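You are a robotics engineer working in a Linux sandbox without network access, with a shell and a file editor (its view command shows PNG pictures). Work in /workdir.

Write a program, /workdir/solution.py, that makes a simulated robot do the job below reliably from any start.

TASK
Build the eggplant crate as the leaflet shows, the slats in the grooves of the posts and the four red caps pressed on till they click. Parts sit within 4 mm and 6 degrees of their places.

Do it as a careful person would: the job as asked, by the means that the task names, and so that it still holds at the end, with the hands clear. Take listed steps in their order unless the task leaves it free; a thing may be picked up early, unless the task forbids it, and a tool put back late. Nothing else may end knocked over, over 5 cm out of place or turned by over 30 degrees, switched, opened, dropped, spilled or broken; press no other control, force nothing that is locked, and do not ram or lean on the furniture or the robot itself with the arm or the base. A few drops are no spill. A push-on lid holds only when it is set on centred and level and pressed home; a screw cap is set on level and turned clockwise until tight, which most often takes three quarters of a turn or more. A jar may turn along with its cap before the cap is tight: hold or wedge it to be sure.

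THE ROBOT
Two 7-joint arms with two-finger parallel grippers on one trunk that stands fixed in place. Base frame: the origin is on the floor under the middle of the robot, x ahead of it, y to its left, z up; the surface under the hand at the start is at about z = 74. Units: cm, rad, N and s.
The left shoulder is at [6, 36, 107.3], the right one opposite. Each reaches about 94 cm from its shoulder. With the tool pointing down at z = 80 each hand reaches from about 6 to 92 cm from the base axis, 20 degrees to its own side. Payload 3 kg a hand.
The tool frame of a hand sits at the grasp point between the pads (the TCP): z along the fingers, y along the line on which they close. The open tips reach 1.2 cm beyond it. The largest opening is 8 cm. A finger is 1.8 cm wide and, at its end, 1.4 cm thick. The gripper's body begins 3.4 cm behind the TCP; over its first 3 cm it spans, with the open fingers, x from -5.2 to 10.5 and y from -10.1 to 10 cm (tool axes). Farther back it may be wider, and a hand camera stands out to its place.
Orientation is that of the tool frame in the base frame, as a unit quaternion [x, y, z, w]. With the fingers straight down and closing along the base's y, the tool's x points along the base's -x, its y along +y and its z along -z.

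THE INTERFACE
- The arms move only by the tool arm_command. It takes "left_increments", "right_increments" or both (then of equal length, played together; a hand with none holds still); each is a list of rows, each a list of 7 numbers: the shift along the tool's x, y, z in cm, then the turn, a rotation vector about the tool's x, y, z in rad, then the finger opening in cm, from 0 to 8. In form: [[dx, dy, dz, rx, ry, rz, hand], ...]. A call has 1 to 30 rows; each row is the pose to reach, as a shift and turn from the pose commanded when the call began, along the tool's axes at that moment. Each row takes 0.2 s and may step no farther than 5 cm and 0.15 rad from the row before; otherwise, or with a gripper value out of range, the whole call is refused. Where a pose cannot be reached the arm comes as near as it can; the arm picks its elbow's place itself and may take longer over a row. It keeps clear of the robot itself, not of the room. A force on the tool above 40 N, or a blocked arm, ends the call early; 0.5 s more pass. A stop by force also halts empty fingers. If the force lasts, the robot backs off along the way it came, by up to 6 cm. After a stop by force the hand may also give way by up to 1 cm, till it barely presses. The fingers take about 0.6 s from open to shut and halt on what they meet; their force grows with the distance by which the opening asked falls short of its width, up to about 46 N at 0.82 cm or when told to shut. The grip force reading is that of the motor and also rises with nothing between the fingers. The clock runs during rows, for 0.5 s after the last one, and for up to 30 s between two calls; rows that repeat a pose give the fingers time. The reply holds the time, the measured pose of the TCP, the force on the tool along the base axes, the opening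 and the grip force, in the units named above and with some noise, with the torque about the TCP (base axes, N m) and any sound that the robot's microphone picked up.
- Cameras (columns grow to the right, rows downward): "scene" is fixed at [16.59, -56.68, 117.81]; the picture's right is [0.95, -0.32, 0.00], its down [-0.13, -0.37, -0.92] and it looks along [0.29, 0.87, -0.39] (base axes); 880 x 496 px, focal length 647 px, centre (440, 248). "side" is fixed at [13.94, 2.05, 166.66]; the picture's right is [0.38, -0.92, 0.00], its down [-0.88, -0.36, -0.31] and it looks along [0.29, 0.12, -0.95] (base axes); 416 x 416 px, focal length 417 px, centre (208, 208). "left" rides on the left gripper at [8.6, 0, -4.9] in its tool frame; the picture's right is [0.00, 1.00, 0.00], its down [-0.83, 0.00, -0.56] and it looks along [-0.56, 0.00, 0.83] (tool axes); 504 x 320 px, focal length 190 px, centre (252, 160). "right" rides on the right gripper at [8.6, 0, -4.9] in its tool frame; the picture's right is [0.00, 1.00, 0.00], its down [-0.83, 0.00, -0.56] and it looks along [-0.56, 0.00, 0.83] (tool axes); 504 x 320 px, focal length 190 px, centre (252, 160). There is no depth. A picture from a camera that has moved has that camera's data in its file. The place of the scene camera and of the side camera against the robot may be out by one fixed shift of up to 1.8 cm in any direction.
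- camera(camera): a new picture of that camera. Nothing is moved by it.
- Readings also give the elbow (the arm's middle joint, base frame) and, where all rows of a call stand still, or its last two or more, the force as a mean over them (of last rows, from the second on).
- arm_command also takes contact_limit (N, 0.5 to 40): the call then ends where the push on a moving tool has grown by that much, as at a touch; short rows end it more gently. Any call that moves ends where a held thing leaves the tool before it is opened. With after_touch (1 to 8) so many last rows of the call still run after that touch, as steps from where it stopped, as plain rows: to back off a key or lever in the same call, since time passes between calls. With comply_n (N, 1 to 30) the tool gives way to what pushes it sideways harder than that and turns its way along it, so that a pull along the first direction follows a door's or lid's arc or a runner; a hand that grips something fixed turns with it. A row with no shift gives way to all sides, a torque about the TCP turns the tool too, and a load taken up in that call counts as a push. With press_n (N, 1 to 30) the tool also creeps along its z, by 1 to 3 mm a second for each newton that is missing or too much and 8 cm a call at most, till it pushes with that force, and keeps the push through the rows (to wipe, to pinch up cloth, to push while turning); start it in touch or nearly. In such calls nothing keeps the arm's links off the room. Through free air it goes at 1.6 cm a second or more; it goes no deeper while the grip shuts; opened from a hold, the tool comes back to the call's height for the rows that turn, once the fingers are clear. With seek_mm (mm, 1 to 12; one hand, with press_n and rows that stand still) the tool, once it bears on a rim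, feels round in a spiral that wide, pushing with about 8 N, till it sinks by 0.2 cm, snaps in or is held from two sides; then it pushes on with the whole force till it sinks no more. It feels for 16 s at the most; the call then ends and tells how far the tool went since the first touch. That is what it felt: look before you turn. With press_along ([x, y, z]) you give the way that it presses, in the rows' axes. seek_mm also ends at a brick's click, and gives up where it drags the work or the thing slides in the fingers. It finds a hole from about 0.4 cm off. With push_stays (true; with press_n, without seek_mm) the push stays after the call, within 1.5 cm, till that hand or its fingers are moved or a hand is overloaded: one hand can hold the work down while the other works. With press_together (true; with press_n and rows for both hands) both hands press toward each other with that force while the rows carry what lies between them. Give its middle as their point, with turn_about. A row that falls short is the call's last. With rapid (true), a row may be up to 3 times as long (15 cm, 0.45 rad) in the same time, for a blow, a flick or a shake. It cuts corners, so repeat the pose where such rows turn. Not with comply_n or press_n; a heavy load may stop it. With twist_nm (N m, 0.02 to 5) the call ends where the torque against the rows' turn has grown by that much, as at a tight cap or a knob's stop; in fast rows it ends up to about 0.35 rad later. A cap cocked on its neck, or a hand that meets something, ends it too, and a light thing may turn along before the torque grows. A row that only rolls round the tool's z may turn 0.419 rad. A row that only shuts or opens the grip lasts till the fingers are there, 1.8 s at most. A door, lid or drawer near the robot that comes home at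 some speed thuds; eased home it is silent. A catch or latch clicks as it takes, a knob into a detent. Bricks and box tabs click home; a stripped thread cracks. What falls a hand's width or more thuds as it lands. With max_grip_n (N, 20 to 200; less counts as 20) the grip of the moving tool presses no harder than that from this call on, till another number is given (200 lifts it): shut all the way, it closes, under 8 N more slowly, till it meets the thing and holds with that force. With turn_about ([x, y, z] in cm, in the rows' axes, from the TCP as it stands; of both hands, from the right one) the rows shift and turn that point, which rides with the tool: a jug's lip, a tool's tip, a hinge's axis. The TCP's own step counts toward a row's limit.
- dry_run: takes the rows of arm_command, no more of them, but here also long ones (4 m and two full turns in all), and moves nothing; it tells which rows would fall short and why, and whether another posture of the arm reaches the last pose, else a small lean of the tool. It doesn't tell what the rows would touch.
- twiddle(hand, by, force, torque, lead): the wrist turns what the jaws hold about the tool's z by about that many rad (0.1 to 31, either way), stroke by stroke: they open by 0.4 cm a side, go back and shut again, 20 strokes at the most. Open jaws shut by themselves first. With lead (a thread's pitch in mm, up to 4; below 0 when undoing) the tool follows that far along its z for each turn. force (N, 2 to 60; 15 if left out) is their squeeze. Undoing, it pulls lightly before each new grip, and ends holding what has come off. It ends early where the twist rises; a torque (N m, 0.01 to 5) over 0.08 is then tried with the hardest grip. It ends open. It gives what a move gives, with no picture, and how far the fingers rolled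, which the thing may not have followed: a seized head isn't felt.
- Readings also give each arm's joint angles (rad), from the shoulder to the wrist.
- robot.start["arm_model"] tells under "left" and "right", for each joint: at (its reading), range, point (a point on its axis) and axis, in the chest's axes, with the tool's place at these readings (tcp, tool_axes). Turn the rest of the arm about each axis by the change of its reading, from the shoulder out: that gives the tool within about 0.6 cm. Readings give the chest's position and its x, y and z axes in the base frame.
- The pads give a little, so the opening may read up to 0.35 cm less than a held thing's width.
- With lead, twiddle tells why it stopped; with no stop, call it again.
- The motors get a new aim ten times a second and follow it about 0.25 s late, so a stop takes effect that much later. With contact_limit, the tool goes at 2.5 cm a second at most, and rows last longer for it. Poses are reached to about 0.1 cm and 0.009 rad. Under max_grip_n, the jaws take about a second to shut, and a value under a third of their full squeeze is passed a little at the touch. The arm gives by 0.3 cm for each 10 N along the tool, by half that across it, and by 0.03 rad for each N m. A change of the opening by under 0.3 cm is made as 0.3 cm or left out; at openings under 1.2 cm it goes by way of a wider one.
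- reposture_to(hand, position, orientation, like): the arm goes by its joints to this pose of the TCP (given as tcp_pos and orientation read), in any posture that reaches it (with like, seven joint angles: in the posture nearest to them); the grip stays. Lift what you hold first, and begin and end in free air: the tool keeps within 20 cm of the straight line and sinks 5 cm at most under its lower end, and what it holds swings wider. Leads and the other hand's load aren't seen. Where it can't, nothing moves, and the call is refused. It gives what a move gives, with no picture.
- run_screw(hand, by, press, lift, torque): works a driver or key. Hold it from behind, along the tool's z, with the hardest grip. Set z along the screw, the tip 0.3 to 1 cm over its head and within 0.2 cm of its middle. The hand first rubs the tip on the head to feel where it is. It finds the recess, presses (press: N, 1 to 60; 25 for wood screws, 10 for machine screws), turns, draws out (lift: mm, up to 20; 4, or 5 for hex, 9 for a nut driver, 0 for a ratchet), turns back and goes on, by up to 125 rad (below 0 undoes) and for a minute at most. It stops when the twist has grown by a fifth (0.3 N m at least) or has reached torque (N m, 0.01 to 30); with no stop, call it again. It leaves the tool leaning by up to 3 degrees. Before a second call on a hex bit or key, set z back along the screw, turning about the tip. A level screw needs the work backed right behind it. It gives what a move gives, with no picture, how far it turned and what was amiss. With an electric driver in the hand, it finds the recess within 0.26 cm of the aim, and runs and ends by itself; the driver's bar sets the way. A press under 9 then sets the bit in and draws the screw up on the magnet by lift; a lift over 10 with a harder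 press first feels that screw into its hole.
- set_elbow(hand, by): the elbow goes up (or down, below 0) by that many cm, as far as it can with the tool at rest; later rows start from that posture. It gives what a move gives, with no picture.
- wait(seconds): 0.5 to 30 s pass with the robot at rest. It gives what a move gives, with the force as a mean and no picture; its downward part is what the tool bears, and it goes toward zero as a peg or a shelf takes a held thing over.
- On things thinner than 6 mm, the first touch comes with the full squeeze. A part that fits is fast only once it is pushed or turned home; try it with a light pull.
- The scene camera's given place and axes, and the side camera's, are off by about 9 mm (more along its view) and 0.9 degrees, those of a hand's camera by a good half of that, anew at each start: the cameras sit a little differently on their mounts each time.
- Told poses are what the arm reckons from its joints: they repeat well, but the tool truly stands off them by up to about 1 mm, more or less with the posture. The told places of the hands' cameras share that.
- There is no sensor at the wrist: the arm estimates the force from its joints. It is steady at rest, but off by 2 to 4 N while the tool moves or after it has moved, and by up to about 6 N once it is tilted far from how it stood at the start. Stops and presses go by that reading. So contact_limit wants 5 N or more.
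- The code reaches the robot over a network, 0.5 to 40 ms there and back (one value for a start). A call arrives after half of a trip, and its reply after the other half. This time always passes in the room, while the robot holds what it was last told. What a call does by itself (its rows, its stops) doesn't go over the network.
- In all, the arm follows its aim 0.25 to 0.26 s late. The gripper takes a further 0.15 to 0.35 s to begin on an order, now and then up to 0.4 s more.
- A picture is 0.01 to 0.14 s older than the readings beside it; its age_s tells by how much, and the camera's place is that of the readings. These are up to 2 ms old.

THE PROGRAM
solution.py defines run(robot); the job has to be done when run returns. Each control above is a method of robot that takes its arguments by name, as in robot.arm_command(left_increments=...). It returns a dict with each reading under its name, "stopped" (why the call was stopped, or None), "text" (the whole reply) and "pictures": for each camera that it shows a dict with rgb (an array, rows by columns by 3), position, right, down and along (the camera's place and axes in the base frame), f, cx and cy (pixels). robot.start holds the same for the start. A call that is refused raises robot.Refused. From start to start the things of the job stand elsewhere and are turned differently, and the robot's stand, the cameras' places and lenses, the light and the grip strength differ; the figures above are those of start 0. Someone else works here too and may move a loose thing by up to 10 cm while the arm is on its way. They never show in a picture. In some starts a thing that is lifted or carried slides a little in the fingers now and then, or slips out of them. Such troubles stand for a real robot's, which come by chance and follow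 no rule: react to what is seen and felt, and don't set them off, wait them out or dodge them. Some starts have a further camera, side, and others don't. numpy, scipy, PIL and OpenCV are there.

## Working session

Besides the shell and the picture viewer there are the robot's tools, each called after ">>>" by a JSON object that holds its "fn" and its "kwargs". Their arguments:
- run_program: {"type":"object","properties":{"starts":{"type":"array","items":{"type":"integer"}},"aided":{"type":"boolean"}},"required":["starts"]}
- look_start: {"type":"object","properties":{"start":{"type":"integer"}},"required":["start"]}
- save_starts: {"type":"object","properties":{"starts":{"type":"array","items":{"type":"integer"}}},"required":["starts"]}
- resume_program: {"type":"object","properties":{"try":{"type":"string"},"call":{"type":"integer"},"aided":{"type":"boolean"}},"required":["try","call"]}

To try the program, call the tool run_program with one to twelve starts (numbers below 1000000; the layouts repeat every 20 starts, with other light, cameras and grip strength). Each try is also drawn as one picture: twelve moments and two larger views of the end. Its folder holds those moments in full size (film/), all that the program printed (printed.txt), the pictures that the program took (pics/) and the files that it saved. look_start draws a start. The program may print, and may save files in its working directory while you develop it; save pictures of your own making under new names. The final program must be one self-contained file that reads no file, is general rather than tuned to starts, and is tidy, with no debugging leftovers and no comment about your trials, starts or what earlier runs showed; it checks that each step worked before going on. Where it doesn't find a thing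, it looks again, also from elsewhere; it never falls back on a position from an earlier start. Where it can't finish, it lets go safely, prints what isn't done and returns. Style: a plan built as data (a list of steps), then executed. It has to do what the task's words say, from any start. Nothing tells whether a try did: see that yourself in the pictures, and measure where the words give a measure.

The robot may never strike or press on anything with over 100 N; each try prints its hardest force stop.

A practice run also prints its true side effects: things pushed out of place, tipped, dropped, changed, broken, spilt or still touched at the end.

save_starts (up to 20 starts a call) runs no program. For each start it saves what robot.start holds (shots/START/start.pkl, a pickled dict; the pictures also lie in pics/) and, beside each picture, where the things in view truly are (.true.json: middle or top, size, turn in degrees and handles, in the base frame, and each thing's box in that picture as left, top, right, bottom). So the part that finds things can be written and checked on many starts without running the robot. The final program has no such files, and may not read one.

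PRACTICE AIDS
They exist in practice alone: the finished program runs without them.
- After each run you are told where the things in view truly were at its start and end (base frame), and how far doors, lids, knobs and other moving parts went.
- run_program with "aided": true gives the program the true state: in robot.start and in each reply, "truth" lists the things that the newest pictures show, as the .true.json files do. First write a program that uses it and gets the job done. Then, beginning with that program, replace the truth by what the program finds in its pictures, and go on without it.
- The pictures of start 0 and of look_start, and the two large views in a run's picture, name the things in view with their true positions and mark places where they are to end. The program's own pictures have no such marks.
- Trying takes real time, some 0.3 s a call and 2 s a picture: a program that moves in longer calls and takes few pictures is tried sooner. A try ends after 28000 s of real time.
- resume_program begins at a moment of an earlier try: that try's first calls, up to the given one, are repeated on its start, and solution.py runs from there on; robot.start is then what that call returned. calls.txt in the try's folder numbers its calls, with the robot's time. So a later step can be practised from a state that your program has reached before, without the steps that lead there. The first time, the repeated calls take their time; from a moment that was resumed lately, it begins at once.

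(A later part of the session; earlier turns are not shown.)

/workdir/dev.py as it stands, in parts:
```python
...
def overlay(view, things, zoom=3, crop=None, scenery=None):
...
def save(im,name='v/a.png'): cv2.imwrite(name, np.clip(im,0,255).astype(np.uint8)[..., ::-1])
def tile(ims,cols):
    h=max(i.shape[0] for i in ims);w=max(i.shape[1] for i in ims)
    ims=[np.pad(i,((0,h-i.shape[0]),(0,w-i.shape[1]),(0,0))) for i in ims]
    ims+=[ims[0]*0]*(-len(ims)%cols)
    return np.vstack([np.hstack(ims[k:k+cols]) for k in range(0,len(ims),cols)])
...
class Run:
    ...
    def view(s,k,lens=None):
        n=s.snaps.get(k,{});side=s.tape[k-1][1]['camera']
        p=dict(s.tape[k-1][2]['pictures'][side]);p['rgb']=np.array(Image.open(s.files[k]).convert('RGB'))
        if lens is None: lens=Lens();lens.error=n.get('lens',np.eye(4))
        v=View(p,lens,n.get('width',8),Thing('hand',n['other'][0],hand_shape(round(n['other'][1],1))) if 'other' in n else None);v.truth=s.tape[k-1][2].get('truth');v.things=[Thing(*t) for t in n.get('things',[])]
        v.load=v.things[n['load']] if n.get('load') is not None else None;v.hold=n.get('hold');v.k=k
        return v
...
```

```bash
cd /workdir && cat dev.py hooks.py build.py ed.py sm.py lg.py
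```

```text
from core import *
import pickle,glob,time
def overlay(view, things, zoom=3, crop=None, scenery=None):
    im = cv2.resize(view.rgb, None, fx=zoom, fy=zoom, interpolation=cv2.INTER_CUBIC).clip(0, 255).astype(np.uint8)
    for t in things:
        e=Edges(view,t,scenery or things)
        for p, oo in zip(e.pixels, e.outline):
            u = ((p + 0.5) * zoom - 0.5) * 16
            cv2.circle(im, (int(u[0]), int(u[1])), 10, (255, 0, 255) if oo else (0, 255, 255), -1, cv2.LINE_AA, 4)
    if crop is not None:
        x0,y0,x1,y1=[int(c*zoom) for c in crop]; im=im[max(y0,0):y1,max(x0,0):x1]
    return im
def save(im,name='v/a.png'): cv2.imwrite(name, np.clip(im,0,255).astype(np.uint8)[..., ::-1])
def tile(ims,cols):
    h=max(i.shape[0] for i in ims);w=max(i.shape[1] for i in ims)
    ims=[np.pad(i,((0,h-i.shape[0]),(0,w-i.shape[1]),(0,0))) for i in ims]
    ims+=[ims[0]*0]*(-len(ims)%cols)
    return np.vstack([np.hstack(ims[k:k+cols]) for k in range(0,len(ims),cols)])
def edge_report(views,things,scenery,minn=15,key=None):
    acc={}
    for v in views:
      for t in things:
        m=Edges(v,t,scenery).search(3)
        if len(m.index)<3: continue
        M=inv(v.pose)@t.pose;p=t.shape.points[m.index];q=apply(M,p);n=m.normals
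        b=(v.focal/q[:,2:]*np.c_[n,-(n*q[:,:2]).sum(1)/q[:,2]])@M[:3,:3]
        for e in np.unique(t.shape.edge[m.index]):
            s=t.shape.edge[m.index]==e
            A=acc.setdefault((t.kind,e),[t.shape,[],[],[]]);A[1].append(b[s]);A[2].append(m.offset[s]);A[3].append(m.weight[s])
    for (kind,e),(sh,b,r,w) in acc.items():
        b,r,w=np.vstack(b),np.concatenate(r),np.concatenate(w)
        if w.sum()<minn: continue
        x=np.zeros(3)
        for c in (2,1,0.6,0.6,0.6):
            ww=w/(1+((r-b@x)/c)**2)**2
            H=b.T@(b*ww[:,None]);x=np.linalg.solve(H+np.eye(3)*30,b.T@(ww*r))
        sd=np.sqrt(np.diag(np.linalg.inv(H+np.eye(3)*30)))
        P=sh.points[sh.edge==e];mid=P.mean(0);ax=np.argmax(abs(sh.tangents[sh.edge==e][0]))
        if key and not key(mid,ax,x): continue
        print(kind,' '.join('%s=%.2f%+.2f%s'%('xyz'[a],mid[a],x[a],'?' if sd[a]>0.03 else '') if a!=ax else '(%.1f)'%mid[a] for a in range(3)),'n',int(w.sum()))

import json
from PIL import Image
import os
class Run:
    def __init__(s,d):
        s.d=d=(glob.glob('runs/'+d)+glob.glob('runs/'+d+'*'))[0];s.start,s.tape=pickle.load(open(d+'/tape.pkl','rb'))
        s.snaps=pickle.load(open(d+'/snaps.pkl','rb')) if os.path.exists(d+'/snaps.pkl') else {}
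        files=sorted((f for f in glob.glob(d+'/pics/*.png') if not os.path.basename(f).startswith('000_')),key=lambda f:int(os.path.basename(f).split('_')[0]))
        s.calls=[k+1 for k,t in enumerate(s.tape) if t[0]=='camera'];s.files=dict(zip(s.calls,files[-len(s.calls):]))
    def view(s,k,lens=None):
        n=s.snaps.get(k,{});side=s.tape[k-1][1]['camera']
        p=dict(s.tape[k-1][2]['pictures'][side]);p['rgb']=np.array(Image.open(s.files[k]).convert('RGB'))
        if lens is None: lens=Lens();lens.error=n.get('lens',np.eye(4))
        v=View(p,lens,n.get('width',8),Thing('hand',n['other'][0],hand_shape(round(n['other'][1],1))) if 'other' in n else None);v.truth=s.tape[k-1][2].get('truth');v.things=[Thing(*t) for t in n.get('things',[])]
        v.load=v.things[n['load']] if n.get('load') is not None else None;v.hold=n.get('hold');v.k=k
        return v
def P(T):
    return '(%.2f %.2f %.2f|%.1f %.1f %.1f)'%(*T[:3,3],*Rotation.from_matrix(T[:3,:3]).as_euler('ZYX',degrees=True))
def D(T):
    d=untwist(T);return '[%.2f %.2f %.2f|%.1f %.1f %.1f]'%(*d[:3],*np.degrees(d[3:]))
class _Rob:
    def __init__(s,start): s.start=start
def state(run,step):
    import core
    f=glob.glob('runs/%s/state_%02d_*'%(run,step))[0]
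    class U(pickle.Unpickler):
        def persistent_load(s,p): return getattr(core,p[1]) if p[0]=='c' else SHAPES[p[1]] if p[0]=='s' else None
    return U(open(f,'rb')).load()
def stock(run,call):
    import core
    f='runs/%s/stock_call%d.pkl'%(run,call)
    class U(pickle.Unpickler):
        def persistent_load(s,p): return getattr(core,p[1]) if p[0]=='c' else SHAPES[p[1]] if p[0]=='s' else None
    return U(open(f,'rb')).load()
def show(j,r):
    if not r.part: return 'NONE'
    return ' '.join(map(str,('%.1f'%r.cost,r.seat.name,r.seat.cost,'w%.1f'%r.grip.width,'firm' if r.grip.firm else 'rough',np.round(coordinates(r.part.pose@r.grip.approach)).astype(int).tolist(),np.round(coordinates(j.seat_pose(r.seat)@r.twirl@r.grip.tool)).astype(int).tolist())))
# ---- development hooks
import pickle, time, traceback, io, zlib
LOG=open('log.txt','w')
def say(*a):
    print(*a,file=LOG,flush=True)
def P(T): 
    a=Rotation.from_matrix(T[:3,:3]).as_euler('ZYX',degrees=True)
    return '(%.2f %.2f %.2f|%.1f %.1f %.1f)'%(*T[:3,3],*a)
def D(T):
    d=untwist(T);return '[%.2f %.2f %.2f|%.1f %.1f %.1f]'%(*d[:3],*np.degrees(d[3:]))
class Recorder:
    def __init__(s,robot): s.robot=robot;s.start=robot.start;s.tape=[];s.Refused=getattr(robot,'Refused',Exception)
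    def __getattr__(s,name):
        def call(**kw):
            drop=name=='arm_command' and ARMED[0] is not None and 'left_increments' in kw
            if drop:
                rows=kw['left_increments'];k=int(ARMED[0]*(len(rows)-2));ARMED[0]=None;rows=[list(x) for x in rows[:k+3]]
                for x in rows[k:]: x[6]=JOB[0].left.width+0.45
                kw=dict(kw,left_increments=rows)
            r=getattr(s.robot,name)(**kw)
            if drop: r=dict(r,text=r['text']+'\nINJECTED: the held thing left the tool',left_grip_width=r['left_grip_width'])
            s.tape.append((name,kw,r));return r
        return call
REC=[None];ARMED=[None];DROPS=dict(p={},most=0,salt=0);RNG=[None]
_follow=Arm.follow
def follow(self,route,opening=None):
    if self.load and self.side=='left' and DROPS['most']>0 and not route[1] and len(route[2])>8 and not JOB[0].__dict__.get('tidying') and RNG[0].random()<DROPS['p'].get(self.load.kind,0):
        DROPS['most']-=1;ARMED[0]=RNG[0].random();say('NOTE drop',self.load.kind,'%.2f'%ARMED[0])
    return _follow(self,route,opening)
Arm.follow=follow
_move=Arm.move
def move(self,poses,opening=None,**kw):
    ok=_move(self,poses,opening,**kw);r=self.reply;s=self.side
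    extra=[l for l in r['text'].split('\n') if not l.startswith(('left_','right_','chest','clock','left joints','right joints','hardest','stops so','truth'))]
    say('  #%d %s'%(len(REC[0].tape),s[0]),P(frame(self.pose[:3,:3]@DOWN,self.pose[:3,3])),'err',np.round(self.pose[:3,3]-poses[-1][:3,3],2).tolist(),'w',self.width,'F',r.get(s+'_mean force',r[s+'_ft_force']),'ey %.0f'%r[s+'_elbow'][1],kw or '',' | '.join(extra)[:400])
    return ok
Arm.move=move
_fit=fit
def fit(views,groups,scenery,reaches=(4,3,2,2),lens=None,far=0):
    _fit(views,groups,scenery,reaches,lens,far)
    if QUIET[0]: return
    for g in groups:
        say('     fit #%d'%len(REC[0].tape),g.things[0].kind,len(g.things),'v%d'%len(views),P(g.things[0].pose),'d',D(inv(g.origin)@g.pivot),'sup %.2f %.0f'%support(views,g.things,scenery),'lens '+D(lens.error) if lens else '')
QUIET=[False]
_best=Job.best_of
def best_of(self,views,thing,poses,*a,**k):
    QUIET[0]=True;r=_best(self,views,thing,poses,*a,**k);QUIET[0]=False
    say('     best',thing[0].kind,P(thing[0].pose),'d',D(inv(poses[0])@thing[0].pose),'%.2f'%r);return r
Job.best_of=best_of
_choose=Job.choose
def choose(self,parts,seats,any_grip=False):
    t=time.time();r=_choose(self,parts,seats,any_grip);self.tidying=any_grip
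    if r[1] is None: say('   NOTE choose: none' if any_grip else '   choose: none',[(p.kind,P(p.pose)) for p in parts if any_grip]);return r
    g=r[2];say('   NOTE'*any_grip+'   choose %.1f'%r[0],r.seat.name,'w%.1f'%g.width,'rough'*int(not g.firm),'shallow'*int(g.shallow),r[1].kind,P(r[1].pose),'at',np.round(coordinates(r[1].pose@g.approach),0).astype(int).tolist(),'put',np.round(coordinates(self.seat_pose(r.seat)@r.twirl@g.tool),0).astype(int).tolist(),'open',g.opening,'%.1fs'%(time.time()-t));return r
Job.choose=choose
def wrap_step(name):
    f=getattr(Job,name)
    def g(self,*a,**k):
        if name=='survey' and self.surveyed or name=='fit_part' and a[0].name in self.seated: return
        say('==',name,*[getattr(x,'name',getattr(x,'kind','')) for x in a],'#%d'%len(REC[0].tape),'t %.0f'%(time.time()-T0));JOB[0]=self
        n=[i for i,s in enumerate(PLAN0) if s[0]==name and s==(name,*a)]
        if n and n[0] not in STEP: STEP.append(n[0]);dump_state(self,('/tmp/' if type(REC[0].robot).__name__=='Fake' else '')+'state_%02d_call%d.pkl'%(n[0],len(REC[0].tape)+CALL0))
        try:
            r=f(self,*a,**k)
            if name=='take_stock':
                dump_state(self,'stock_call%d.pkl'%(len(REC[0].tape)+CALL0));say('   NOTE stock: missing',self.missing(),'astray',[(p.kind,p.middle.round(1).tolist(),round(lean_of(p.pose))) for p in self.parts if self.astray(p)])
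            return r
        except Trouble as e: say('!! Trouble in',name,e);raise
    setattr(Job,name,g)
STEP=[];CALL0=0;RESUME=None
class PK(pickle.Pickler):
    def persistent_id(s,o):
        if isinstance(o,type) and o.__name__ in ('Thing','Arm','Lens','Chain','Job','Seat','Group','Vice'): return ('c',o.__name__)
        if isinstance(o,Shape): return ('s',[k for k in SHAPES if SHAPES[k] is o][0])
        if isinstance(o,Recorder): return ('r',0)
        if isinstance(o,View): return ('n',0)
class UP_(pickle.Unpickler):
    def persistent_load(s,p): return globals()[p[1]] if p[0]=='c' else SHAPES[p[1]] if p[0]=='s' else REC[0] if p[0]=='r' else None
def dump_state(job,name):
    with open(name,'wb') as f: PK(f).dump(job)
def load_state(name):
    with open(name,'rb') as f: return UP_(f).load()
NAMES={'floor':'crate floor','post':'corner post','cap':'corner cap'}
_look=Arm.look
def look(self):
    v=_look(self);r=REC[0].tape[-1][2];j=JOB[0];tr=r.get('truth') if isinstance(r,dict) else None
    if j:
        T=j.things();SNAPS[len(REC[0].tape)]=dict(side=self.side,lens=self.lens.error.copy(),width=self.width,hold=j.left.hold.copy(),load=T.index(j.left.load) if j.left.load else None,other=(self.other.pose,self.other.width),things=[(t.kind,t.pose.copy()) for t in T],wall=j.wall)
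    if tr and j and any(t.kind=='cap' for t in j.parts):
        out=[]
        for t in (tr['things'] if isinstance(tr,dict) else tr):
            c=[x for x in j.things() if NAMES.get(x.kind,x.kind)==t['name']]
            if not c: continue
            x=min(c,key=lambda x:np.linalg.norm(x.middle-t['centre']));d=np.array(t['centre'])-x.middle
            if x is j.left.load and self is j.left: out.append('LOAD d%s tilt %s/%.1f'%(np.round(d@v.tool[:3,:3],2).tolist(),t['tilt'],lean_of(x.pose)))
            elif np.linalg.norm(d)>0.45 and x not in (j.left.load,j.right.load) and all(np.linalg.norm(np.subtract(t['centre'],o))>0.5 for o in TOLD): TOLD.append(t['centre']);out.append('OFF %s %s d%s tilt %s'%(t['name'],t['centre'],d.round(1).tolist(),t['tilt']))
        if out: say('     truth #%d'%len(REC[0].tape),'; '.join(out))
    return v
Arm.look=look
SNAPS={};TOLD=[];PLAN0=list(PLAN);NEW={};JOB=[None];T0=time.time()
for n in {s[0] for s in PLAN}|{'take_stock','drag','unbuild','shift_rack','shift_divider','slide','recover','hand_over'}: wrap_step(n)
_run=run
def run(robot):
    REC[0]=rec=Recorder(robot);RNG[0]=np.random.default_rng(int(np.sum(robot.start['pictures']['left']['rgb'][::7,::7]))+DROPS['salt'] if robot.start.get('pictures',{}).get('left') else 0)
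    if RESUME:
        import base64
        job=UP_(io.BytesIO(zlib.decompress(base64.b64decode(RESUME[1])))).load()
        Job.__init__=lambda self,robot: self.__dict__.update({**NEW,**job.__dict__})
    try: _run(rec)
    except Exception as e:
        say(traceback.format_exc());print('FAILED',repr(e)[:200])
    finally:
        if type(robot).__name__!='Fake':
            def lean(r): return {**r,'pictures':{c:{k:v for k,v in p.items() if k!='rgb'} for c,p in r['pictures'].items()}} if isinstance(r,dict) and r.get('pictures') else r
            with open('tape.pkl','wb') as f: pickle.dump((lean(robot.start),[(n,k,lean(r)) for n,k,r in rec.tape]),f)
            with open('snaps.pkl','wb') as f: pickle.dump(SNAPS,f)
        print('time %.0f'%(time.time()-T0))
import sys,glob
src=''.join(open(f).read() for f in sorted(glob.glob('parts/[a-y]_*.py')))
open('core.py','w').write(src)
for extra in sys.argv[1:]:
    if extra.endswith('.pkl'):
        import zlib,base64,re
        k,c=0,int(re.findall(r'call(\d+)',extra)[0])
        src+='\nRESUME=(%d,%r);CALL0=%d\n'%(k,base64.b64encode(zlib.compress(open(extra,'rb').read())),c)
    elif '=' in extra: src+='\n'+extra+'\n'
    else: src+='\n\n'+open(extra).read()
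open('solution.py','w').write(src)
def sub(f,*pairs):
    s=open(f).read()
    for a,b in pairs:
        assert a in s,a
        s=s.replace(a,b)
    open(f,'w').write(s)
"""sm.py RUN [starts,..|all] [n lines] [width]: notable log lines"""
import sys,glob,re
run=sys.argv[1];st=sys.argv[2] if len(sys.argv)>2 else 'all';n=int(sys.argv[3]) if len(sys.argv)>3 else 10;w=int(sys.argv[4]) if len(sys.argv)>4 else 170
ds=sorted(glob.glob('runs/%s_*'%run),key=lambda d:int(re.findall(r'\d+',d)[-1]))
def short(l):
    l=re.sub(r' err \[[^]]*\]','',l.strip()).replace(', ',',')
    l=re.sub(r'; the commanded pose.*','',l);l=re.sub(r"\{'contact_limit': (\d+)\} stopped in row \d+ \(\w+ hand\): the force on the tool changed.*",r'CL\1',l)
    return l.replace('stopped in row','row').replace("'",'').replace('Trouble in ','')[:w]
for d in ds:
    if st!='all' and re.findall(r'start(\d+)',d)[0] not in st.split(','): continue
    L=open(d+'/log.txt').read().split('Traceback')[0].splitlines();s=p=None;out=[]
    for l in L:
        if l.startswith('=='): s=l
        elif re.search(r'!!|OFF|stopped|thud|out of reach|NOTE',l) and not re.search(r"contact_limit': 7\} stopped",l):
            if s!=p: out.append(short(s));p=s
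            out.append('  '+short(l))
    print('##',d,'last:',short(s));print('\n'.join(out[:n]))
"""lg.py RUN START from to [width] [pattern]: log lines between two call numbers"""
import sys,glob,re
d=glob.glob('runs/%s_start%s'%tuple(sys.argv[1:3]))+glob.glob('runs/%s_start%s_*'%tuple(sys.argv[1:3]));a,b=map(int,sys.argv[3:5]);w=int(sys.argv[5]) if len(sys.argv)>5 else 170
k=0;c=0
for l in open(d[0]+'/log.txt').read().split('Traceback')[0].splitlines():
    m=re.search(r'#(\d+)',l);k=int(m.group(1)) if m else k
    if a<=k<=b and c<70 and (len(sys.argv)<7 or re.search(sys.argv[6],l)):
        l=re.sub(r' err \[[^]]*\]','',l.strip()).replace(', ',',');l=re.sub(r'; the commanded pose.*','',l)
        l=re.sub(r"\{'contact_limit': (\d+)\} stopped in row \d+ \(\w+ hand\): the force on the tool changed.*",r'STOP\1',l);l=re.sub(r"\{'contact_limit': (\d+)\}",r'',l)
        print(l.replace("'",'')[:w]);c+=1
```

```bash
cd /workdir && python sm.py 018 45 14 200 2>&1 | head -30; grep -n "== fit_part ('cap'" runs/018_start45/log.txt | head; cat t34.py | head -40
```

```text
## runs/018_start45 last: == clear_hands #802 t 1474
== fit_part (post,-1,-1) #45 t 164
  NOTE   choose 3.9 table w3.1   cap (31.46 14.06 74.34|14.1 -10.1 -2.0) at [31,14,76,-158,9,-29] put [35,-12,76,-150,10,-17] open 4.4 11.1s
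== take_stock #61 t 202
  NOTE stock: missing [] astray []
== slide divider  #296 t 604
  truth #328 OFF short slat [52.2,29.4,84.5] d[-0.2,0.0,2.1] tilt 33
  !! fit_part the short slat does not sit right
== take_stock #329 t 677
  NOTE stock: missing [] astray [(short slat,[52.1,29.3,84.5],147)]
== fit_part (short slat,-1,1) #361 t 732
  NOTE   choose 2.1 (short slat,-1,1) w0.7   short slat (53.32 29.38 86.38|-178.0 -32.6 180.0) at [50,29,86,2,-1,40] put [50,29,82,2,0,7] open 2.0 2.1s
== fit_part (cap,-1,1) #453 t 969
  !! fit_part the cap does not go in
== take_stock #501 t 1058
507:== fit_part ('cap', -1, -1) #434 t 918
528:== fit_part ('cap', -1, 1) #453 t 969
644:== fit_part ('cap', -1, 1) #544 t 1103
754:== fit_part ('cap', -1, 1) #630 t 1227
795:== fit_part ('cap', -1, 1) #656 t 1255
818:== fit_part ('cap', 1, -1) #676 t 1303
844:== fit_part ('cap', 1, 1) #702 t 1352
881:== fit_part ('cap', 1, 1) #726 t 1379
916:== fit_part ('cap', 1, 1) #745 t 1401
951:== fit_part ('cap', 1, 1) #764 t 1425
from dev import *
import sys,re
def calib(d,method):
    r=Run(d);lens=Lens();left=[k for k in r.calls if r.tape[k-1][1]['camera']=='left'];first_right=[k for k in r.calls if k not in left][0]
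    ks=[k for k in left if k<first_right];views=[r.view(k,lens) for k in ks];things=r.view(ks[2]).things;floor=things[0]
    tr=views[0].truth;tr=tr['things'] if isinstance(tr,dict) else tr;c=[t for t in tr if t['name']=='crate floor'][0]['centre']
    p0=floor.pose.copy();t=time.time();method(views,floor,things,lens)
    print(d,len(views),'start',(p0[:2,3]-c[:2]).round(1),'err',(floor.pose[:2,3]-c[:2]).round(2),D(lens.error),'sup %.2f'%support(views,[floor],things,True)[0],'pads %.2f'%support([v.of_pads() for v in views],[PADS],[])[0],'%.1fs'%(time.time()-t),flush=True)
def old(views,floor,things,lens):
    fit(views, [Group([floor], STANDING)], things, (6, 5, 4, 3), lens, 20)
    fit(views + [view.of_pads() for view in views], [Group([floor], STANDING), Group([PADS], RIGID)], things, (5, 4, 3, 2, 2), lens)
if __name__=='__main__':
  for d in sorted(glob.glob('runs/01[578]_*')): calib(d[5:],old)
```

```bash
cd /workdir && sed -n 507,590p runs/018_start45/log.txt | cut -c1-260
```

```text
== fit_part ('cap', -1, -1) #434 t 918
   choose 1.3 ('cap', -1, -1) w3.1   cap (44.08 -8.91 74.00|45.0 -0.0 -0.0) at [44, -9, 76, -45, 4, 4] put [46, 29, 86, 2, 0, 5] open 4.6 0.8s
  #436 l (44.02 -8.91 80.48|-45.1 4.7 -0.1) err [-0.06, 0.0, -0.05] w 4.65 F [-1.46, -1.18, 1.59] ey 13  
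     best cap (44.13 -8.86 74.01|45.4 -0.0 -0.0) d [0.07 0.00 0.00|-0.0 -0.0 0.4] 0.84
  #438 l (44.24 -8.85 75.51|-44.6 5.0 0.2) err [-0.03, 0.01, -0.04] w 4.65 F [0.18, -0.4, 1.43] ey 11 {'contact_limit': 8} 
  #439 l (44.24 -8.85 75.52|-44.6 5.0 0.2) err [-0.03, 0.01, -0.03] w 3.04 F [0.13, -0.61, 1.39] ey 11  
  #440 l (44.23 -8.89 78.05|-44.6 5.0 0.2) err [-0.04, -0.03, -0.0] w 3.04 F [-1.24, 0.1, 1.17] ey 12  
  #442 l (46.28 29.14 88.01|1.7 4.7 -0.2) err [0.05, 0.02, -0.17] w 3.04 F [-1.71, -0.47, 1.44] ey 35  
  #444 r (43.60 13.07 96.58|79.5 -34.9 0.3) err [0.22, 0.01, -0.05] w 7.99 F [-1.0, 1.4, 1.69] ey -42  
     fit #446 floor 14 v1 (52.79 19.84 73.97|-88.0 -0.0 0.0) d [0.01 0.06 -0.01|-0.0 -0.0 -0.2] sup 0.85 2126 
     fit #446 floor 14 v1 (52.79 19.84 73.97|-88.0 -0.0 0.0) d [0.00 0.00 -0.00|-0.0 0.0 0.0] sup 0.88 2161 lens [0.27 0.24 0.58|-0.2 -0.2 -0.1]
     fit #446 post 1 v2 (46.22 29.14 75.77|-88.3 -0.1 -0.1) d [-0.03 -0.03 0.00|-0.1 -0.0 -0.2] sup 0.88 341 
     best cap (46.26 29.11 86.51|91.7 0.2 0.4) d [-0.00 -0.06 0.02|0.6 0.0 0.1] 0.89
  #447 l (46.30 29.16 87.30|1.7 4.7 -0.2) err [0.1, 0.0, -0.14] w 3.04 F [-0.97, -0.64, 0.44] ey 34  
  #448 l (46.24 29.18 86.43|1.7 4.5 0.3) err [0.11, 0.02, 0.15] w 3.04 F [-0.6, -0.4, 2.0] ey 33 {'contact_limit': 7} stopped in row 9 (left hand): the force on the tool changed by as much as was asked; the commanded pose now lies on the row's line, as far alo
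  #449 l (46.45 29.16 86.27|1.8 4.6 0.2) err [0.21, -0.02, -0.16] w 3.04 F [-4.82, -0.05, 27.81] ey 32 {'press_n': 30, 'press_along': [-0.07788139246672421, -0.00516728665437694, 0.9969492403608498]} heard: snap
  #450 l (46.44 29.18 86.28|1.7 4.6 0.2) err [0.2, 0.0, -0.15] w 4.22 F [-0.49, -0.62, 0.61] ey 32  
  #451 l (46.25 29.21 91.41|1.7 4.6 0.2) err [0.01, 0.03, -1.02] w 4.22 F [0.54, -1.16, 1.7] ey 40  
     fit #453 floor 14 v2 (52.85 19.84 73.96|-88.1 -0.0 0.0) d [0.00 0.06 -0.01|-0.0 -0.0 -0.2] sup 0.89 4699 
     best cap (46.28 29.13 84.81|91.8 -0.1 -1.0) d [-0.04 0.06 0.15|-1.1 -0.2 0.3] 0.88
     best cap (46.37 29.18 84.66|-88.4 -0.1 -0.1) d [-0.00 0.04 0.00|-0.0 0.0 0.1] 0.78
== fit_part ('cap', -1, 1) #453 t 969
   choose 1.2 ('cap', -1, 1) w3.1   cap (35.00 -12.00 74.00|30.0 0.0 0.0) at [35, -12, 76, -60, 4, 2] put [59, 30, 86, -89, 5, 0] open 4.6 0.3s
  #454 r (41.86 -41.96 106.04|49.5 -9.7 0.3) err [-0.14, 0.04, 0.04] w 7.99 F [-1.33, -0.48, 0.68] ey -65  
  #456 l (34.98 -12.00 80.46|-59.8 5.2 0.2) err [-0.02, 0.0, -0.06] w 4.65 F [-0.79, -1.68, 0.64] ey 14  
     best cap (34.83 -12.07 74.00|32.2 0.0 -0.1) d [-0.19 0.03 0.00|-0.1 0.0 2.2] 0.89
  #458 l (34.93 -12.03 75.56|-57.9 4.8 0.1) err [0.02, -0.0, -0.01] w 4.65 F [0.08, -0.74, 0.93] ey 11 {'contact_limit': 8} 
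  #459 l (34.93 -12.03 75.56|-57.9 4.8 0.1) err [0.02, -0.0, -0.01] w 3.04 F [0.02, -0.69, 1.0] ey 11  
  #460 l (34.96 -12.04 78.03|-57.9 4.8 0.1) err [0.05, -0.01, -0.04] w 3.04 F [-1.02, -1.06, 0.69] ey 12  
  #463 l (58.71 29.50 88.29|-88.9 4.8 -0.0) err [-0.07, -0.01, 0.08] w 3.04 F [-0.57, 0.21, 0.43] ey 29  
  #464 r (41.90 -41.96 106.03|49.6 -9.9 0.3) err [-0.1, 0.04, 0.03] w 7.99 F [-0.81, -0.33, 0.7] ey -65  
  #469 r (64.40 14.21 96.95|110.0 -35.2 0.1) err [0.11, 0.03, 0.09] w 7.99 F [-2.18, 0.46, 0.28] ey -15  
     fit #471 floor 15 v1 (52.74 19.78 73.95|-88.0 -0.0 -0.0) d [0.05 -0.11 -0.01|-0.0 -0.0 0.2] sup 0.84 1870 
     fit #471 floor 15 v1 (52.74 19.78 73.95|-88.0 -0.0 -0.0) d [0.00 0.00 0.00|-0.0 0.0 -0.0] sup 0.82 2212 lens [0.12 0.23 0.63|-0.1 0.3 -0.1]
     fit #471 post 1 v2 (58.61 29.50 75.75|-178.4 -0.2 -0.0) d [-0.00 0.00 0.00|-0.1 -0.0 0.5] sup 0.88 359 
     best cap (58.71 29.54 86.73|1.0 0.2 2.4) d [0.01 0.03 0.01|2.5 0.0 0.1] 0.75
     best cap (58.70 29.40 86.71|0.9 0.1 -1.5) d [-0.00 0.72 0.19|30.6 -0.0 0.0] 0.96
     best cap (58.71 29.56 86.74|1.1 0.2 2.7) d [0.00 0.01 0.01|0.3 0.0 0.1] 0.75
  #472 l (58.66 29.51 87.25|-88.5 2.4 -0.1) err [-0.04, -0.0, 0.03] w 3.04 F [0.77, 0.33, 0.28] ey 29  
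  #473 l (58.72 29.47 87.20|-88.5 1.7 0.1) err [0.05, -0.03, 1.05] w 3.04 F [-1.3, 0.4, 1.4] ey 29 {'contact_limit': 7} stopped in row 5 (left hand): the force on the tool changed by as much as was asked; the commanded pose now lies on the row's line, as far a
  #474 l (58.61 29.56 88.24|-88.5 1.9 -0.3) err [-0.06, 0.06, 0.04] w 3.04 F [-1.14, 0.18, 0.08] ey 29  
  #476 l (58.62 29.54 88.17|-88.5 2.4 -0.1) err [-0.01, 0.05, -0.01] w 3.04 F [-0.19, 0.73, 1.54] ey 29  
     fit #478 floor 15 v1 (52.75 19.77 73.95|-87.9 -0.1 -0.0) d [0.02 0.01 -0.00|-0.0 -0.0 0.0] sup 0.75 1823 
     fit #478 floor 15 v1 (52.75 19.77 73.95|-87.9 -0.1 -0.0) d [0.00 0.00 0.00|-0.0 0.0 -0.0] sup 0.88 2210 lens [0.18 0.09 0.56|-0.4 0.1 -0.0]
     fit #478 post 1 v2 (58.62 29.48 75.74|-178.4 -0.2 -0.1) d [-0.00 0.00 0.00|-0.1 -0.0 0.0] sup 0.84 371 
     best cap (58.54 29.56 86.66|1.7 0.3 0.8) d [-0.01 0.06 0.04|0.5 0.0 0.2] 0.77
     best cap (58.55 29.41 86.58|1.5 0.3 -2.5) d [0.00 0.75 0.14|29.1 -0.1 0.0] 0.99
     best cap (58.53 29.58 86.67|1.8 0.4 1.0) d [-0.00 0.01 0.01|0.1 0.0 0.1] 0.75
  #479 l (58.66 29.43 87.24|-88.5 1.5 0.0) err [-0.07, 0.02, -0.01] w 3.04 F [-0.87, 0.33, 1.56] ey 29  
  #480 l (58.73 29.46 87.23|-89.0 1.5 0.0) err [0.01, 0.06, 1.09] w 3.04 F [-0.2, -0.3, 1.1] ey 29 {'contact_limit': 7} stopped in row 4 (left hand): the force on the tool changed by as much as was asked; the commanded pose now lies on the row's line, as far a
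  #481 l (58.66 29.37 88.17|-89.1 0.9 -0.1) err [-0.06, -0.03, -0.02] w 3.04 F [-0.98, 0.23, 1.69] ey 29  
  #483 l (58.55 29.36 88.15|-88.5 1.4 0.1) err [-0.1, -0.06, 0.02] w 3.04 F [-0.6, -0.32, 2.26] ey 29  
     fit #485 floor 15 v1 (52.72 19.77 73.96|-88.1 -0.1 -0.0) d [-0.00 -0.03 0.01|-0.0 -0.0 -0.2] sup 0.79 1822 
     fit #485 floor 15 v1 (52.72 19.77 73.96|-88.1 -0.1 -0.0) d [0.00 0.00 0.00|-0.0 0.0 0.0] sup 0.87 2209 lens [0.28 0.08 0.53|-0.4 -0.0 0.0]
     fit #485 post 1 v2 (58.63 29.47 75.75|-178.6 -0.2 -0.1) d [-0.00 -0.01 0.00|-0.0 0.0 -0.1] sup 0.82 378 
     best cap (58.49 29.39 86.67|1.8 0.2 -0.1) d [-0.00 -0.01 -0.01|-0.1 0.0 0.0] 0.74
     best cap (58.50 29.12 86.58|1.7 0.2 -4.8) d [0.00 0.60 0.02|27.3 -0.2 0.1] 0.99
     best cap (58.49 29.39 86.67|1.8 0.2 -0.1) d [-0.00 -0.00 -0.00|-0.0 0.0 0.0] 0.74
  #486 l (58.73 29.49 87.21|-89.1 1.5 0.2) err [-0.08, 0.02, 0.01] w 3.04 F [-1.07, -0.78, 3.66] ey 29  
  #487 l (58.77 29.36 87.21|-89.0 1.8 0.0) err [0.02, -0.03, 1.08] w 3.04 F [-0.1, -1.0, 1.3] ey 29 {'contact_limit': 7} stopped in row 5 (left hand): the force on the tool changed by as much as was asked; the commanded pose now lies on the row's line, as far 
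  #488 l (58.66 29.43 88.18|-89.0 1.7 -0.6) err [-0.09, 0.04, -0.0] w 3.04 F [-1.71, 0.26, 1.59] ey 29  
!! Trouble in fit_part the cap does not go in
== recover #488 t 1030
  #489 l (58.65 29.44 91.17|-89.0 1.7 -0.6) err [-0.1, 0.05, -0.01] w 3.04 F [-0.52, -0.66, 0.55] ey 31  
  #490 r (42.08 -42.02 106.05|49.7 -10.0 0.0) err [0.08, -0.02, 0.05] w 7.99 F [-0.06, -0.47, -0.35] ey -50  
  #493 l (34.86 -12.05 77.44|-90.6 1.2 -0.1) err [-0.14, -0.0, 0.24] w 3.04 F [-1.42, 0.63, 1.12] ey 13  
  #495 r (40.44 -27.29 86.14|110.2 -35.2 -0.2) err [0.0, 0.06, 0.07] w 7.99 F [-0.5, -0.23, 1.24] ey -58  
     best cap (34.79 -12.03 75.97|-0.3 0.3 1.3) d [0.01 -0.01 0.01|1.7 -0.1 -0.1] 0.72
     best cap (34.78 -12.58 75.48|-0.3 0.6 -22.4) d [0.01 0.56 -0.45|10.0 -0.1 0.1] 0.88
     best cap (34.79 -12.03 75.97|-0.4 0.3 1.4) d [0.00 -0.00 0.00|0.1 -0.0 -0.1] 0.72
  #498 l (35.06 -11.98 76.26|-90.2 -0.2 0.2) err [-0.14, 0.01, 0.23] w 3.04 F [-0.74, -1.63, 0.74] ey 13  
  #499 l (34.94 -11.96 75.70|-90.2 -0.1 0.1) err [-0.2, 0.04, 0.45] w 3.04 F [-0.76, 0.59, 6.38] ey 13 {'contact_limit': 7} 
  #500 l (34.94 -11.96 75.70|-90.2 -0.2 0.2) err [0.0, 0.0, 0.0] w 4.22 F [0.23, -0.68, 1.97] ey 13  
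  #501 l (34.98 -11.97 81.42|-90.2 -0.2 0.2) err [0.04, -0.01, -0.28] w 4.22 F [0.05, -1.01, 0.49] ey 16  
== take_stock #501 t 1058
  #502 l (34.93 -11.95 87.46|-90.2 -0.2 0.2) err [-0.01, 0.01, -0.24] w 4.22 F [-0.77, -1.96, 0.41] ey 19  
  #503 r (42.07 -41.97 106.09|50.0 -9.7 0.3) err [0.07, 0.03, 0.09] w 7.99 F [-0.92, -1.07, 1.32] ey -49  
  #505 l (31.99 -11.97 93.20|-0.0 10.2 -0.1) err [0.06, 0.0, -0.19] w 7.99 F [-1.65, -0.46, 1.02] ey 21  
  #508 l (35.03 -11.98 93.46|64.8 20.0 -0.1) err [0.04, -0.02, -0.2] w 7.99 F [-1.52, -0.85, 0.44] ey 23  
  #511 l (32.75 -8.07 92.83|-60.0 4.9 -0.0) err [0.05, -0.05, -0.23] w 7.99 F [-0.01, -0.22, 2.14] ey 24  
  #514 l (36.54 -9.34 93.20|-120.0 9.7 0.2) err [0.03, -0.01, -0.19] w 7.99 F [-0.63, -0.65, 1.68] ey 22  
  #517 l (33.40 -11.97 93.36|-180.0 25.0 0.1) err [-0.03, 0.0, -0.23] w 7.99 F [-0.17, -1.13, 1.32] ey 23  
  #521 l (44.02 17.99 109.75|-0.3 19.9 -0.2) err [0.02, -0.01, -0.25] w 7.99 F [-0.01, 0.47, 1.51] ey 39  
  #524 l (60.04 17.99 109.75|-0.3 15.2 -0.1) err [0.04, -0.01, -0.25] w 7.99 F [-0.51, 0.34, 0.81] ey 28  
```

```bash
cd /workdir && cp solution.py /tmp/sol_hooks.py && sed -n 470,476p runs/018_start45/calls.txt | cut -c1-200; cat > solution.py <<'EOF'
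import numpy as np
from scipy.spatial.transform import Rotation
def show(r):
    print(r['left_tcp_pos'], r['left_ft_force'], r['left_grip_width'], r['stopped'], [l for l in r['text'].split('\n') if not l.startswith(('left_','right_','chest','clock','truth'))])
def run(robot):
    s=robot.start
    show(s)
    R=Rotation.from_quat(s['left_orientation']).as_matrix()
    r=robot.arm_command(left_increments=[[0,0,0,0,0,0,0]]*10, press_n=30, seek_mm=4, press_along=(-R[2]).tolist())
    show(r)
    robot.camera(camera='left');robot.camera(camera='right')
    r=robot.arm_command(left_increments=[[0,0,0,0,0,0,4.2]]*4)
    show(r)
    r=robot.arm_command(left_increments=[[0,0,-1.5*k,0,0,0,4.2] for k in (1,2,3,4,4,4)])
    show(r)
    robot.camera(camera='left');robot.camera(camera='right')
EOF
```

```text
470 914.8 s camera
471 914.9 s camera
472 917.2 s arm_command
473 918.6 s arm_command
474 920.1 s arm_command
475 920.2 s dry_run
476 922.1 s arm_command
```

>>> {"fn": "resume_program", "kwargs": {"try": "018_start45", "call": 473, "aided": true}}

```text
start 45: the program ran to its end; ended at 941 s after 7 calls; force stops 0; side effects: none; picture: runs/019_start45/film.png
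truly, at the start (base frame, cm): crate floor middle [53.1, 20.0, 75.6], turned -88.0 degrees; corner post middle [40.2, 28.4, 80.1], turned -90.0 degrees; corner post middle [40.2, 23.0, 80.1], turned 0.0 degrees; corner post middle [40.3, 17.6, 80.1], turned -90.0 degrees; corner post middle [40.3, 12.2, 80.1], turned -180.0 degrees; long slat middle [51.1, 50.0, 77.0], turned 8.0 degrees; short slat middle [54.3, 4.7, 77.0], turned 1.0 degrees; long slat middle [51.6, 46.6, 77.0], turned 8.0 degrees; short slat middle [54.4, 1.3, 77.0], turned 1.0 degrees; long slat middle [52.0, 43.2, 77.0], turned 8.0 degrees; short slat middle [54.4, -2.1, 77.0], turned 1.0 degrees; long slat middle [52.5, 39.9, 77.0], turned 8.0 degrees; short slat middle [54.5, -5.5, 77.0], turned 1.0 degrees; divider middle [54.5, -8.9, 78.9], turned 1.0 degrees; corner cap middle [32.7, 22.6, 75.2], turned 94.0 degrees; corner cap middle [38.2, 48.7, 74.8], turned -164.0 degrees
truly, at the end (base frame, cm): crate floor middle [52.8, 20.0, 75.6], turned -88.0 degrees; corner post middle [59.3, 10.6, 80.0], turned 92.0 degrees; corner post middle [46.9, 10.2, 80.0], turned 2.0 degrees; corner post middle [46.3, 29.2, 80.0], turned -88.0 degrees; corner post middle [58.8, 29.6, 80.0], turned -178.0 degrees; long slat middle [59.0, 20.0, 82.4], turned -88.0 degrees; short slat middle [52.4, 29.4, 78.0], turned 2.0 degrees; long slat middle [46.6, 19.6, 82.4], turned -88.0 degrees; short slat middle [53.2, 10.4, 78.0], turned 1.0 degrees; long slat middle [59.0, 20.0, 78.0], turned -88.0 degrees; short slat middle [53.1, 10.4, 82.4], turned -179.0 degrees; long slat middle [46.6, 19.7, 78.0], turned -88.0 degrees; short slat middle [52.4, 29.4, 82.4], turned -179.0 degrees; divider middle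 [52.8, 19.9, 79.9], turned 2.0 degrees; corner cap middle [32.7, 22.6, 75.2], turned 94.0 degrees; corner cap middle [38.2, 48.7, 74.8], turned -164.0 degrees
[58.74, 29.47, 87.22] [-1.3, 0.4, 1.4] 3.04 stopped in row 5 (left hand): the force on the tool changed by as much as was asked; the commanded pose now lies on the row's line, as far along as the tool got ["left joints allow a turn about the tool's z of: [2.269, -4.189]", "stopped in row 5 (left hand): the force on the tool changed by as much as was asked; the commanded pose now lies on the row's line, as far along as the tool got"]
[58.73, 29.56, 86.46] [-1.3, 0.4, 9.7] 3.04 None ["left joints allow a turn about the tool's z of: [2.269, -4.189]", 'the left tool went since the first touch: [-0.01, 0.0, -0.01]']
[58.76, 29.58, 86.53] [-0.5, -0.4, 0.4] 4.22 None ["left joints allow a turn about the tool's z of: [2.269, -4.189]"]
[58.67, 29.29, 92.08] [0.4, 0.3, 1.2] 4.22 None ["left joints allow a turn about the tool's z of: [2.269, -4.189]"]
```

```bash
cd /workdir && grep -H "Trouble in fit_part" runs/01[0-8]_*/log.txt | sed 's/log.txt:!! Trouble in fit_part//; s/runs\///' | sort | uniq -c | cut -c1-150 | head -70
```

```text
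      1 010_start9/ no long slat can be taken
      2 012_start7/ the floor is not where it was
      3 012_start8/ the post rack is not where it was
      1 012_start9/ the post slipped out of the fingers
      1 013_start7/ the right hand stopped on its way: None
      3 013_start8/ no cap can be taken
      1 013_start8/ no short slat can be taken
      3 013_start9/ the cap is not where it was
      1 014_start0/ the left hand stopped on its way: stopped in row 13 (left hand): the arm was blocked (forearm on something outside); the commanded
      1 014_start1/ the short slat slipped out of the fingers
      1 014_start10/ the cap does not go in
      1 014_start10/ the cap is not where it was
      1 014_start10/ the fingers missed the cap
      1 014_start11/ the post slipped out of the fingers
      1 014_start12/ the short slat slipped out of the fingers
      3 014_start13/ the fingers missed the cap
      1 014_start5/ the short slat slipped out of the fingers
      1 014_start6/ the short slat does not go in
      1 014_start7/ the cap is not where it was
      1 014_start7/ the left hand stopped on its way: stopped in row 4 (left hand): the arm was blocked (forearm on something outside); the commanded 
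      1 015_start0/ the right hand stopped on its way
      1 015_start12/ the right hand stopped on its way
      3 015_start14/ no short slat can be taken
      1 015_start15/ the right hand stopped on its way
      1 017_start0/ the divider is not where it was
      2 017_start14/ the cap slipped out of the fingers
      1 017_start14/ the post is not where it was
      1 018_start14/ the cap slipped out of the fingers
      9 018_start18/ no long slat can be brought to its place
      1 018_start18/ the left elbow cannot swing round
      1 018_start41/ the left hand stopped on its way
      2 018_start45/ the cap does not go in
      1 018_start45/ the cap is not where it was
      6 018_start45/ the left hand has no free way
      1 018_start45/ the short slat does not sit right
      1 018_start46/ the post does not go in
      1 018_start50/ the cap did not click
      9 018_start51/ no long slat can be brought to its place
      1 018_start51/ the long slat slipped out of the fingers
```

```bash
cd /workdir && python lg.py 018 45 305 329 210 2>&1 | head -40
```

```text
#305 l (59.12 -8.90 88.23|1.0 5.8 0.1) w 1.91 F [-0.08,-0.39,1.93] ey 15
fit #306 short rack 4 v1 (54.30 -2.21 73.95|1.1 0.0 -0.0) d [0.03 -0.01 -0.01|-0.0 -0.0 -0.0] sup 0.89 1970
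choose 5.2 (short slat,-1,1) w0.7   short slat (54.34 -5.60 74.75|1.1 0.1 -0.1) at [51,-6,78,-179,5,-10] put [55,29,84,2,0,10] open 2.2 2.0s
#309 l (51.44 -6.02 83.14|-179.8 9.9 -5.5) w 2.21 F [-0.32,-0.22,-0.13] ey 20
fit #310 short rack 4 v1 (54.36 -2.16 73.95|1.1 0.0 -0.0) d [0.06 0.05 0.01|-0.0 0.0 0.0] sup 0.81 2235
best short slat (54.35 -5.55 74.76|1.1 -0.1 -0.1) d [-0.05 -0.01 0.00|0.0 -0.1 -0.0] 0.83
#311 l (51.36 -5.89 78.17|-179.8 10.2 -4.9) w 2.21 F [-0.98,-0.63,0.85] ey 18 
#312 l (51.36 -5.89 78.16|-179.8 10.2 -4.9) w 0.69 F [-1.3,-0.73,0.49] ey 18
#313 l (51.39 -5.86 80.70|-179.8 10.2 -4.9) w 0.69 F [0.01,0.16,0.79] ey 19
#315 l (51.38 -5.86 85.59|-179.8 10.2 -4.9) w 0.69 F [-0.46,-0.51,0.11] ey 21
#319 l (55.42 29.55 89.91|1.8 10.2 -0.5) w 0.69 F [-0.08,0.13,1.21] ey 26
#321 r (49.83 13.28 97.96|79.6 -34.8 -0.1) w 7.99 F [-0.78,0.38,2.29] ey -42
truth #322 LOAD d[0.05,0.12,-0.11] tilt 0/0.5
fit #323 floor 11 v1 (52.68 19.87 74.01|-88.0 -0.1 0.1) d [-0.00 -0.02 -0.02|0.0 0.0 -0.0] sup 0.81 2980
fit #323 floor 11 v1 (52.68 19.87 74.01|-88.0 -0.1 0.1) d [0.00 0.00 0.00|-0.0 0.0 0.0] sup 0.84 2043 lens [0.21 0.20 0.64|-0.2 0.0 0.0]
fit #323 post 1 v2 (46.15 29.16 75.78|-88.6 -0.2 0.0) d [0.01 0.01 0.00|-0.0 0.0 0.0] sup 0.85 402
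fit #323 post 1 v2 (58.55 29.58 75.79|-179.0 -0.0 0.1) d [0.01 -0.01 -0.00|0.0 -0.0 -0.4] sup 0.88 261
best short slat (52.32 29.35 86.55|-178.1 -0.1 0.5) d [0.01 0.01 0.07|-0.0 -0.0 0.1] 0.81
#324 l (55.40 29.50 89.20|1.8 10.2 -0.5) w 0.69 F [0.29,0.31,0.57] ey 26
#325 l (55.42 29.49 83.71|1.8 10.7 0.1) w 0.69 F [1.4,0.77,6.8] ey 26 
#326 l (55.41 29.48 83.73|2.0 10.8 -0.0) w 1.91 F [-0.89,-0.11,2.19] ey 26
#327 l (55.28 29.50 89.53|2.0 10.1 0.3) w 1.91 F [0.3,-0.31,0.92] ey 29
truth #328 OFF short slat [52.2,29.4,84.5] d[-0.2,0.0,2.1] tilt 33
fit #329 floor 11 v2 (52.73 19.85 74.00|-88.0 -0.1 0.1) d [0.02 0.05 -0.01|0.0 0.0 0.0] sup 0.79 5331
best short slat (52.38 29.30 80.24|-178.3 0.1 0.1) d [0.03 0.05 0.06|-0.0 0.1 -0.2] 0.51
!! Trouble in fit_part the short slat does not sit right
== recover #329 t 677
== take_stock #329 t 677
```

```bash
cd /workdir && cp /tmp/sol_hooks.py solution.py && cat > t36.py <<'EOF'
from dev import *
r=Run('018_start45')
for k in (322,323):
    tr=r.tape[k-1][2]['truth'];tr=tr['things'] if isinstance(tr,dict) else tr
    print(k,[(t['name'],t['centre']) for t in tr if t['centre'][2]>79.5 and t['centre'][1]>25])
own,side=r.view(322),r.view(323)
print(own.lens.error.round(3))
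T=r.view(328).things
ims=[]
for v in (own,side):
    ims.append(overlay(v,v.things,2))
save(tile(ims,1))
EOF
python t36.py 2>&1 | head -20
```

```text
322 [('corner post', [46.2, 29.2, 80.0]), ('corner post', [58.6, 29.7, 80.0]), ('short slat', [52.3, 29.5, 88.8])]
323 [('corner post', [46.2, 29.2, 80.0]), ('corner post', [58.6, 29.7, 80.0]), ('short slat', [52.3, 29.5, 88.8])]
[[ 1.    -0.003 -0.004 -0.381]
 [ 0.003  1.    -0.004  0.28 ]
 [ 0.004  0.004  1.     1.088]
 [ 0.     0.     0.     1.   ]]
```

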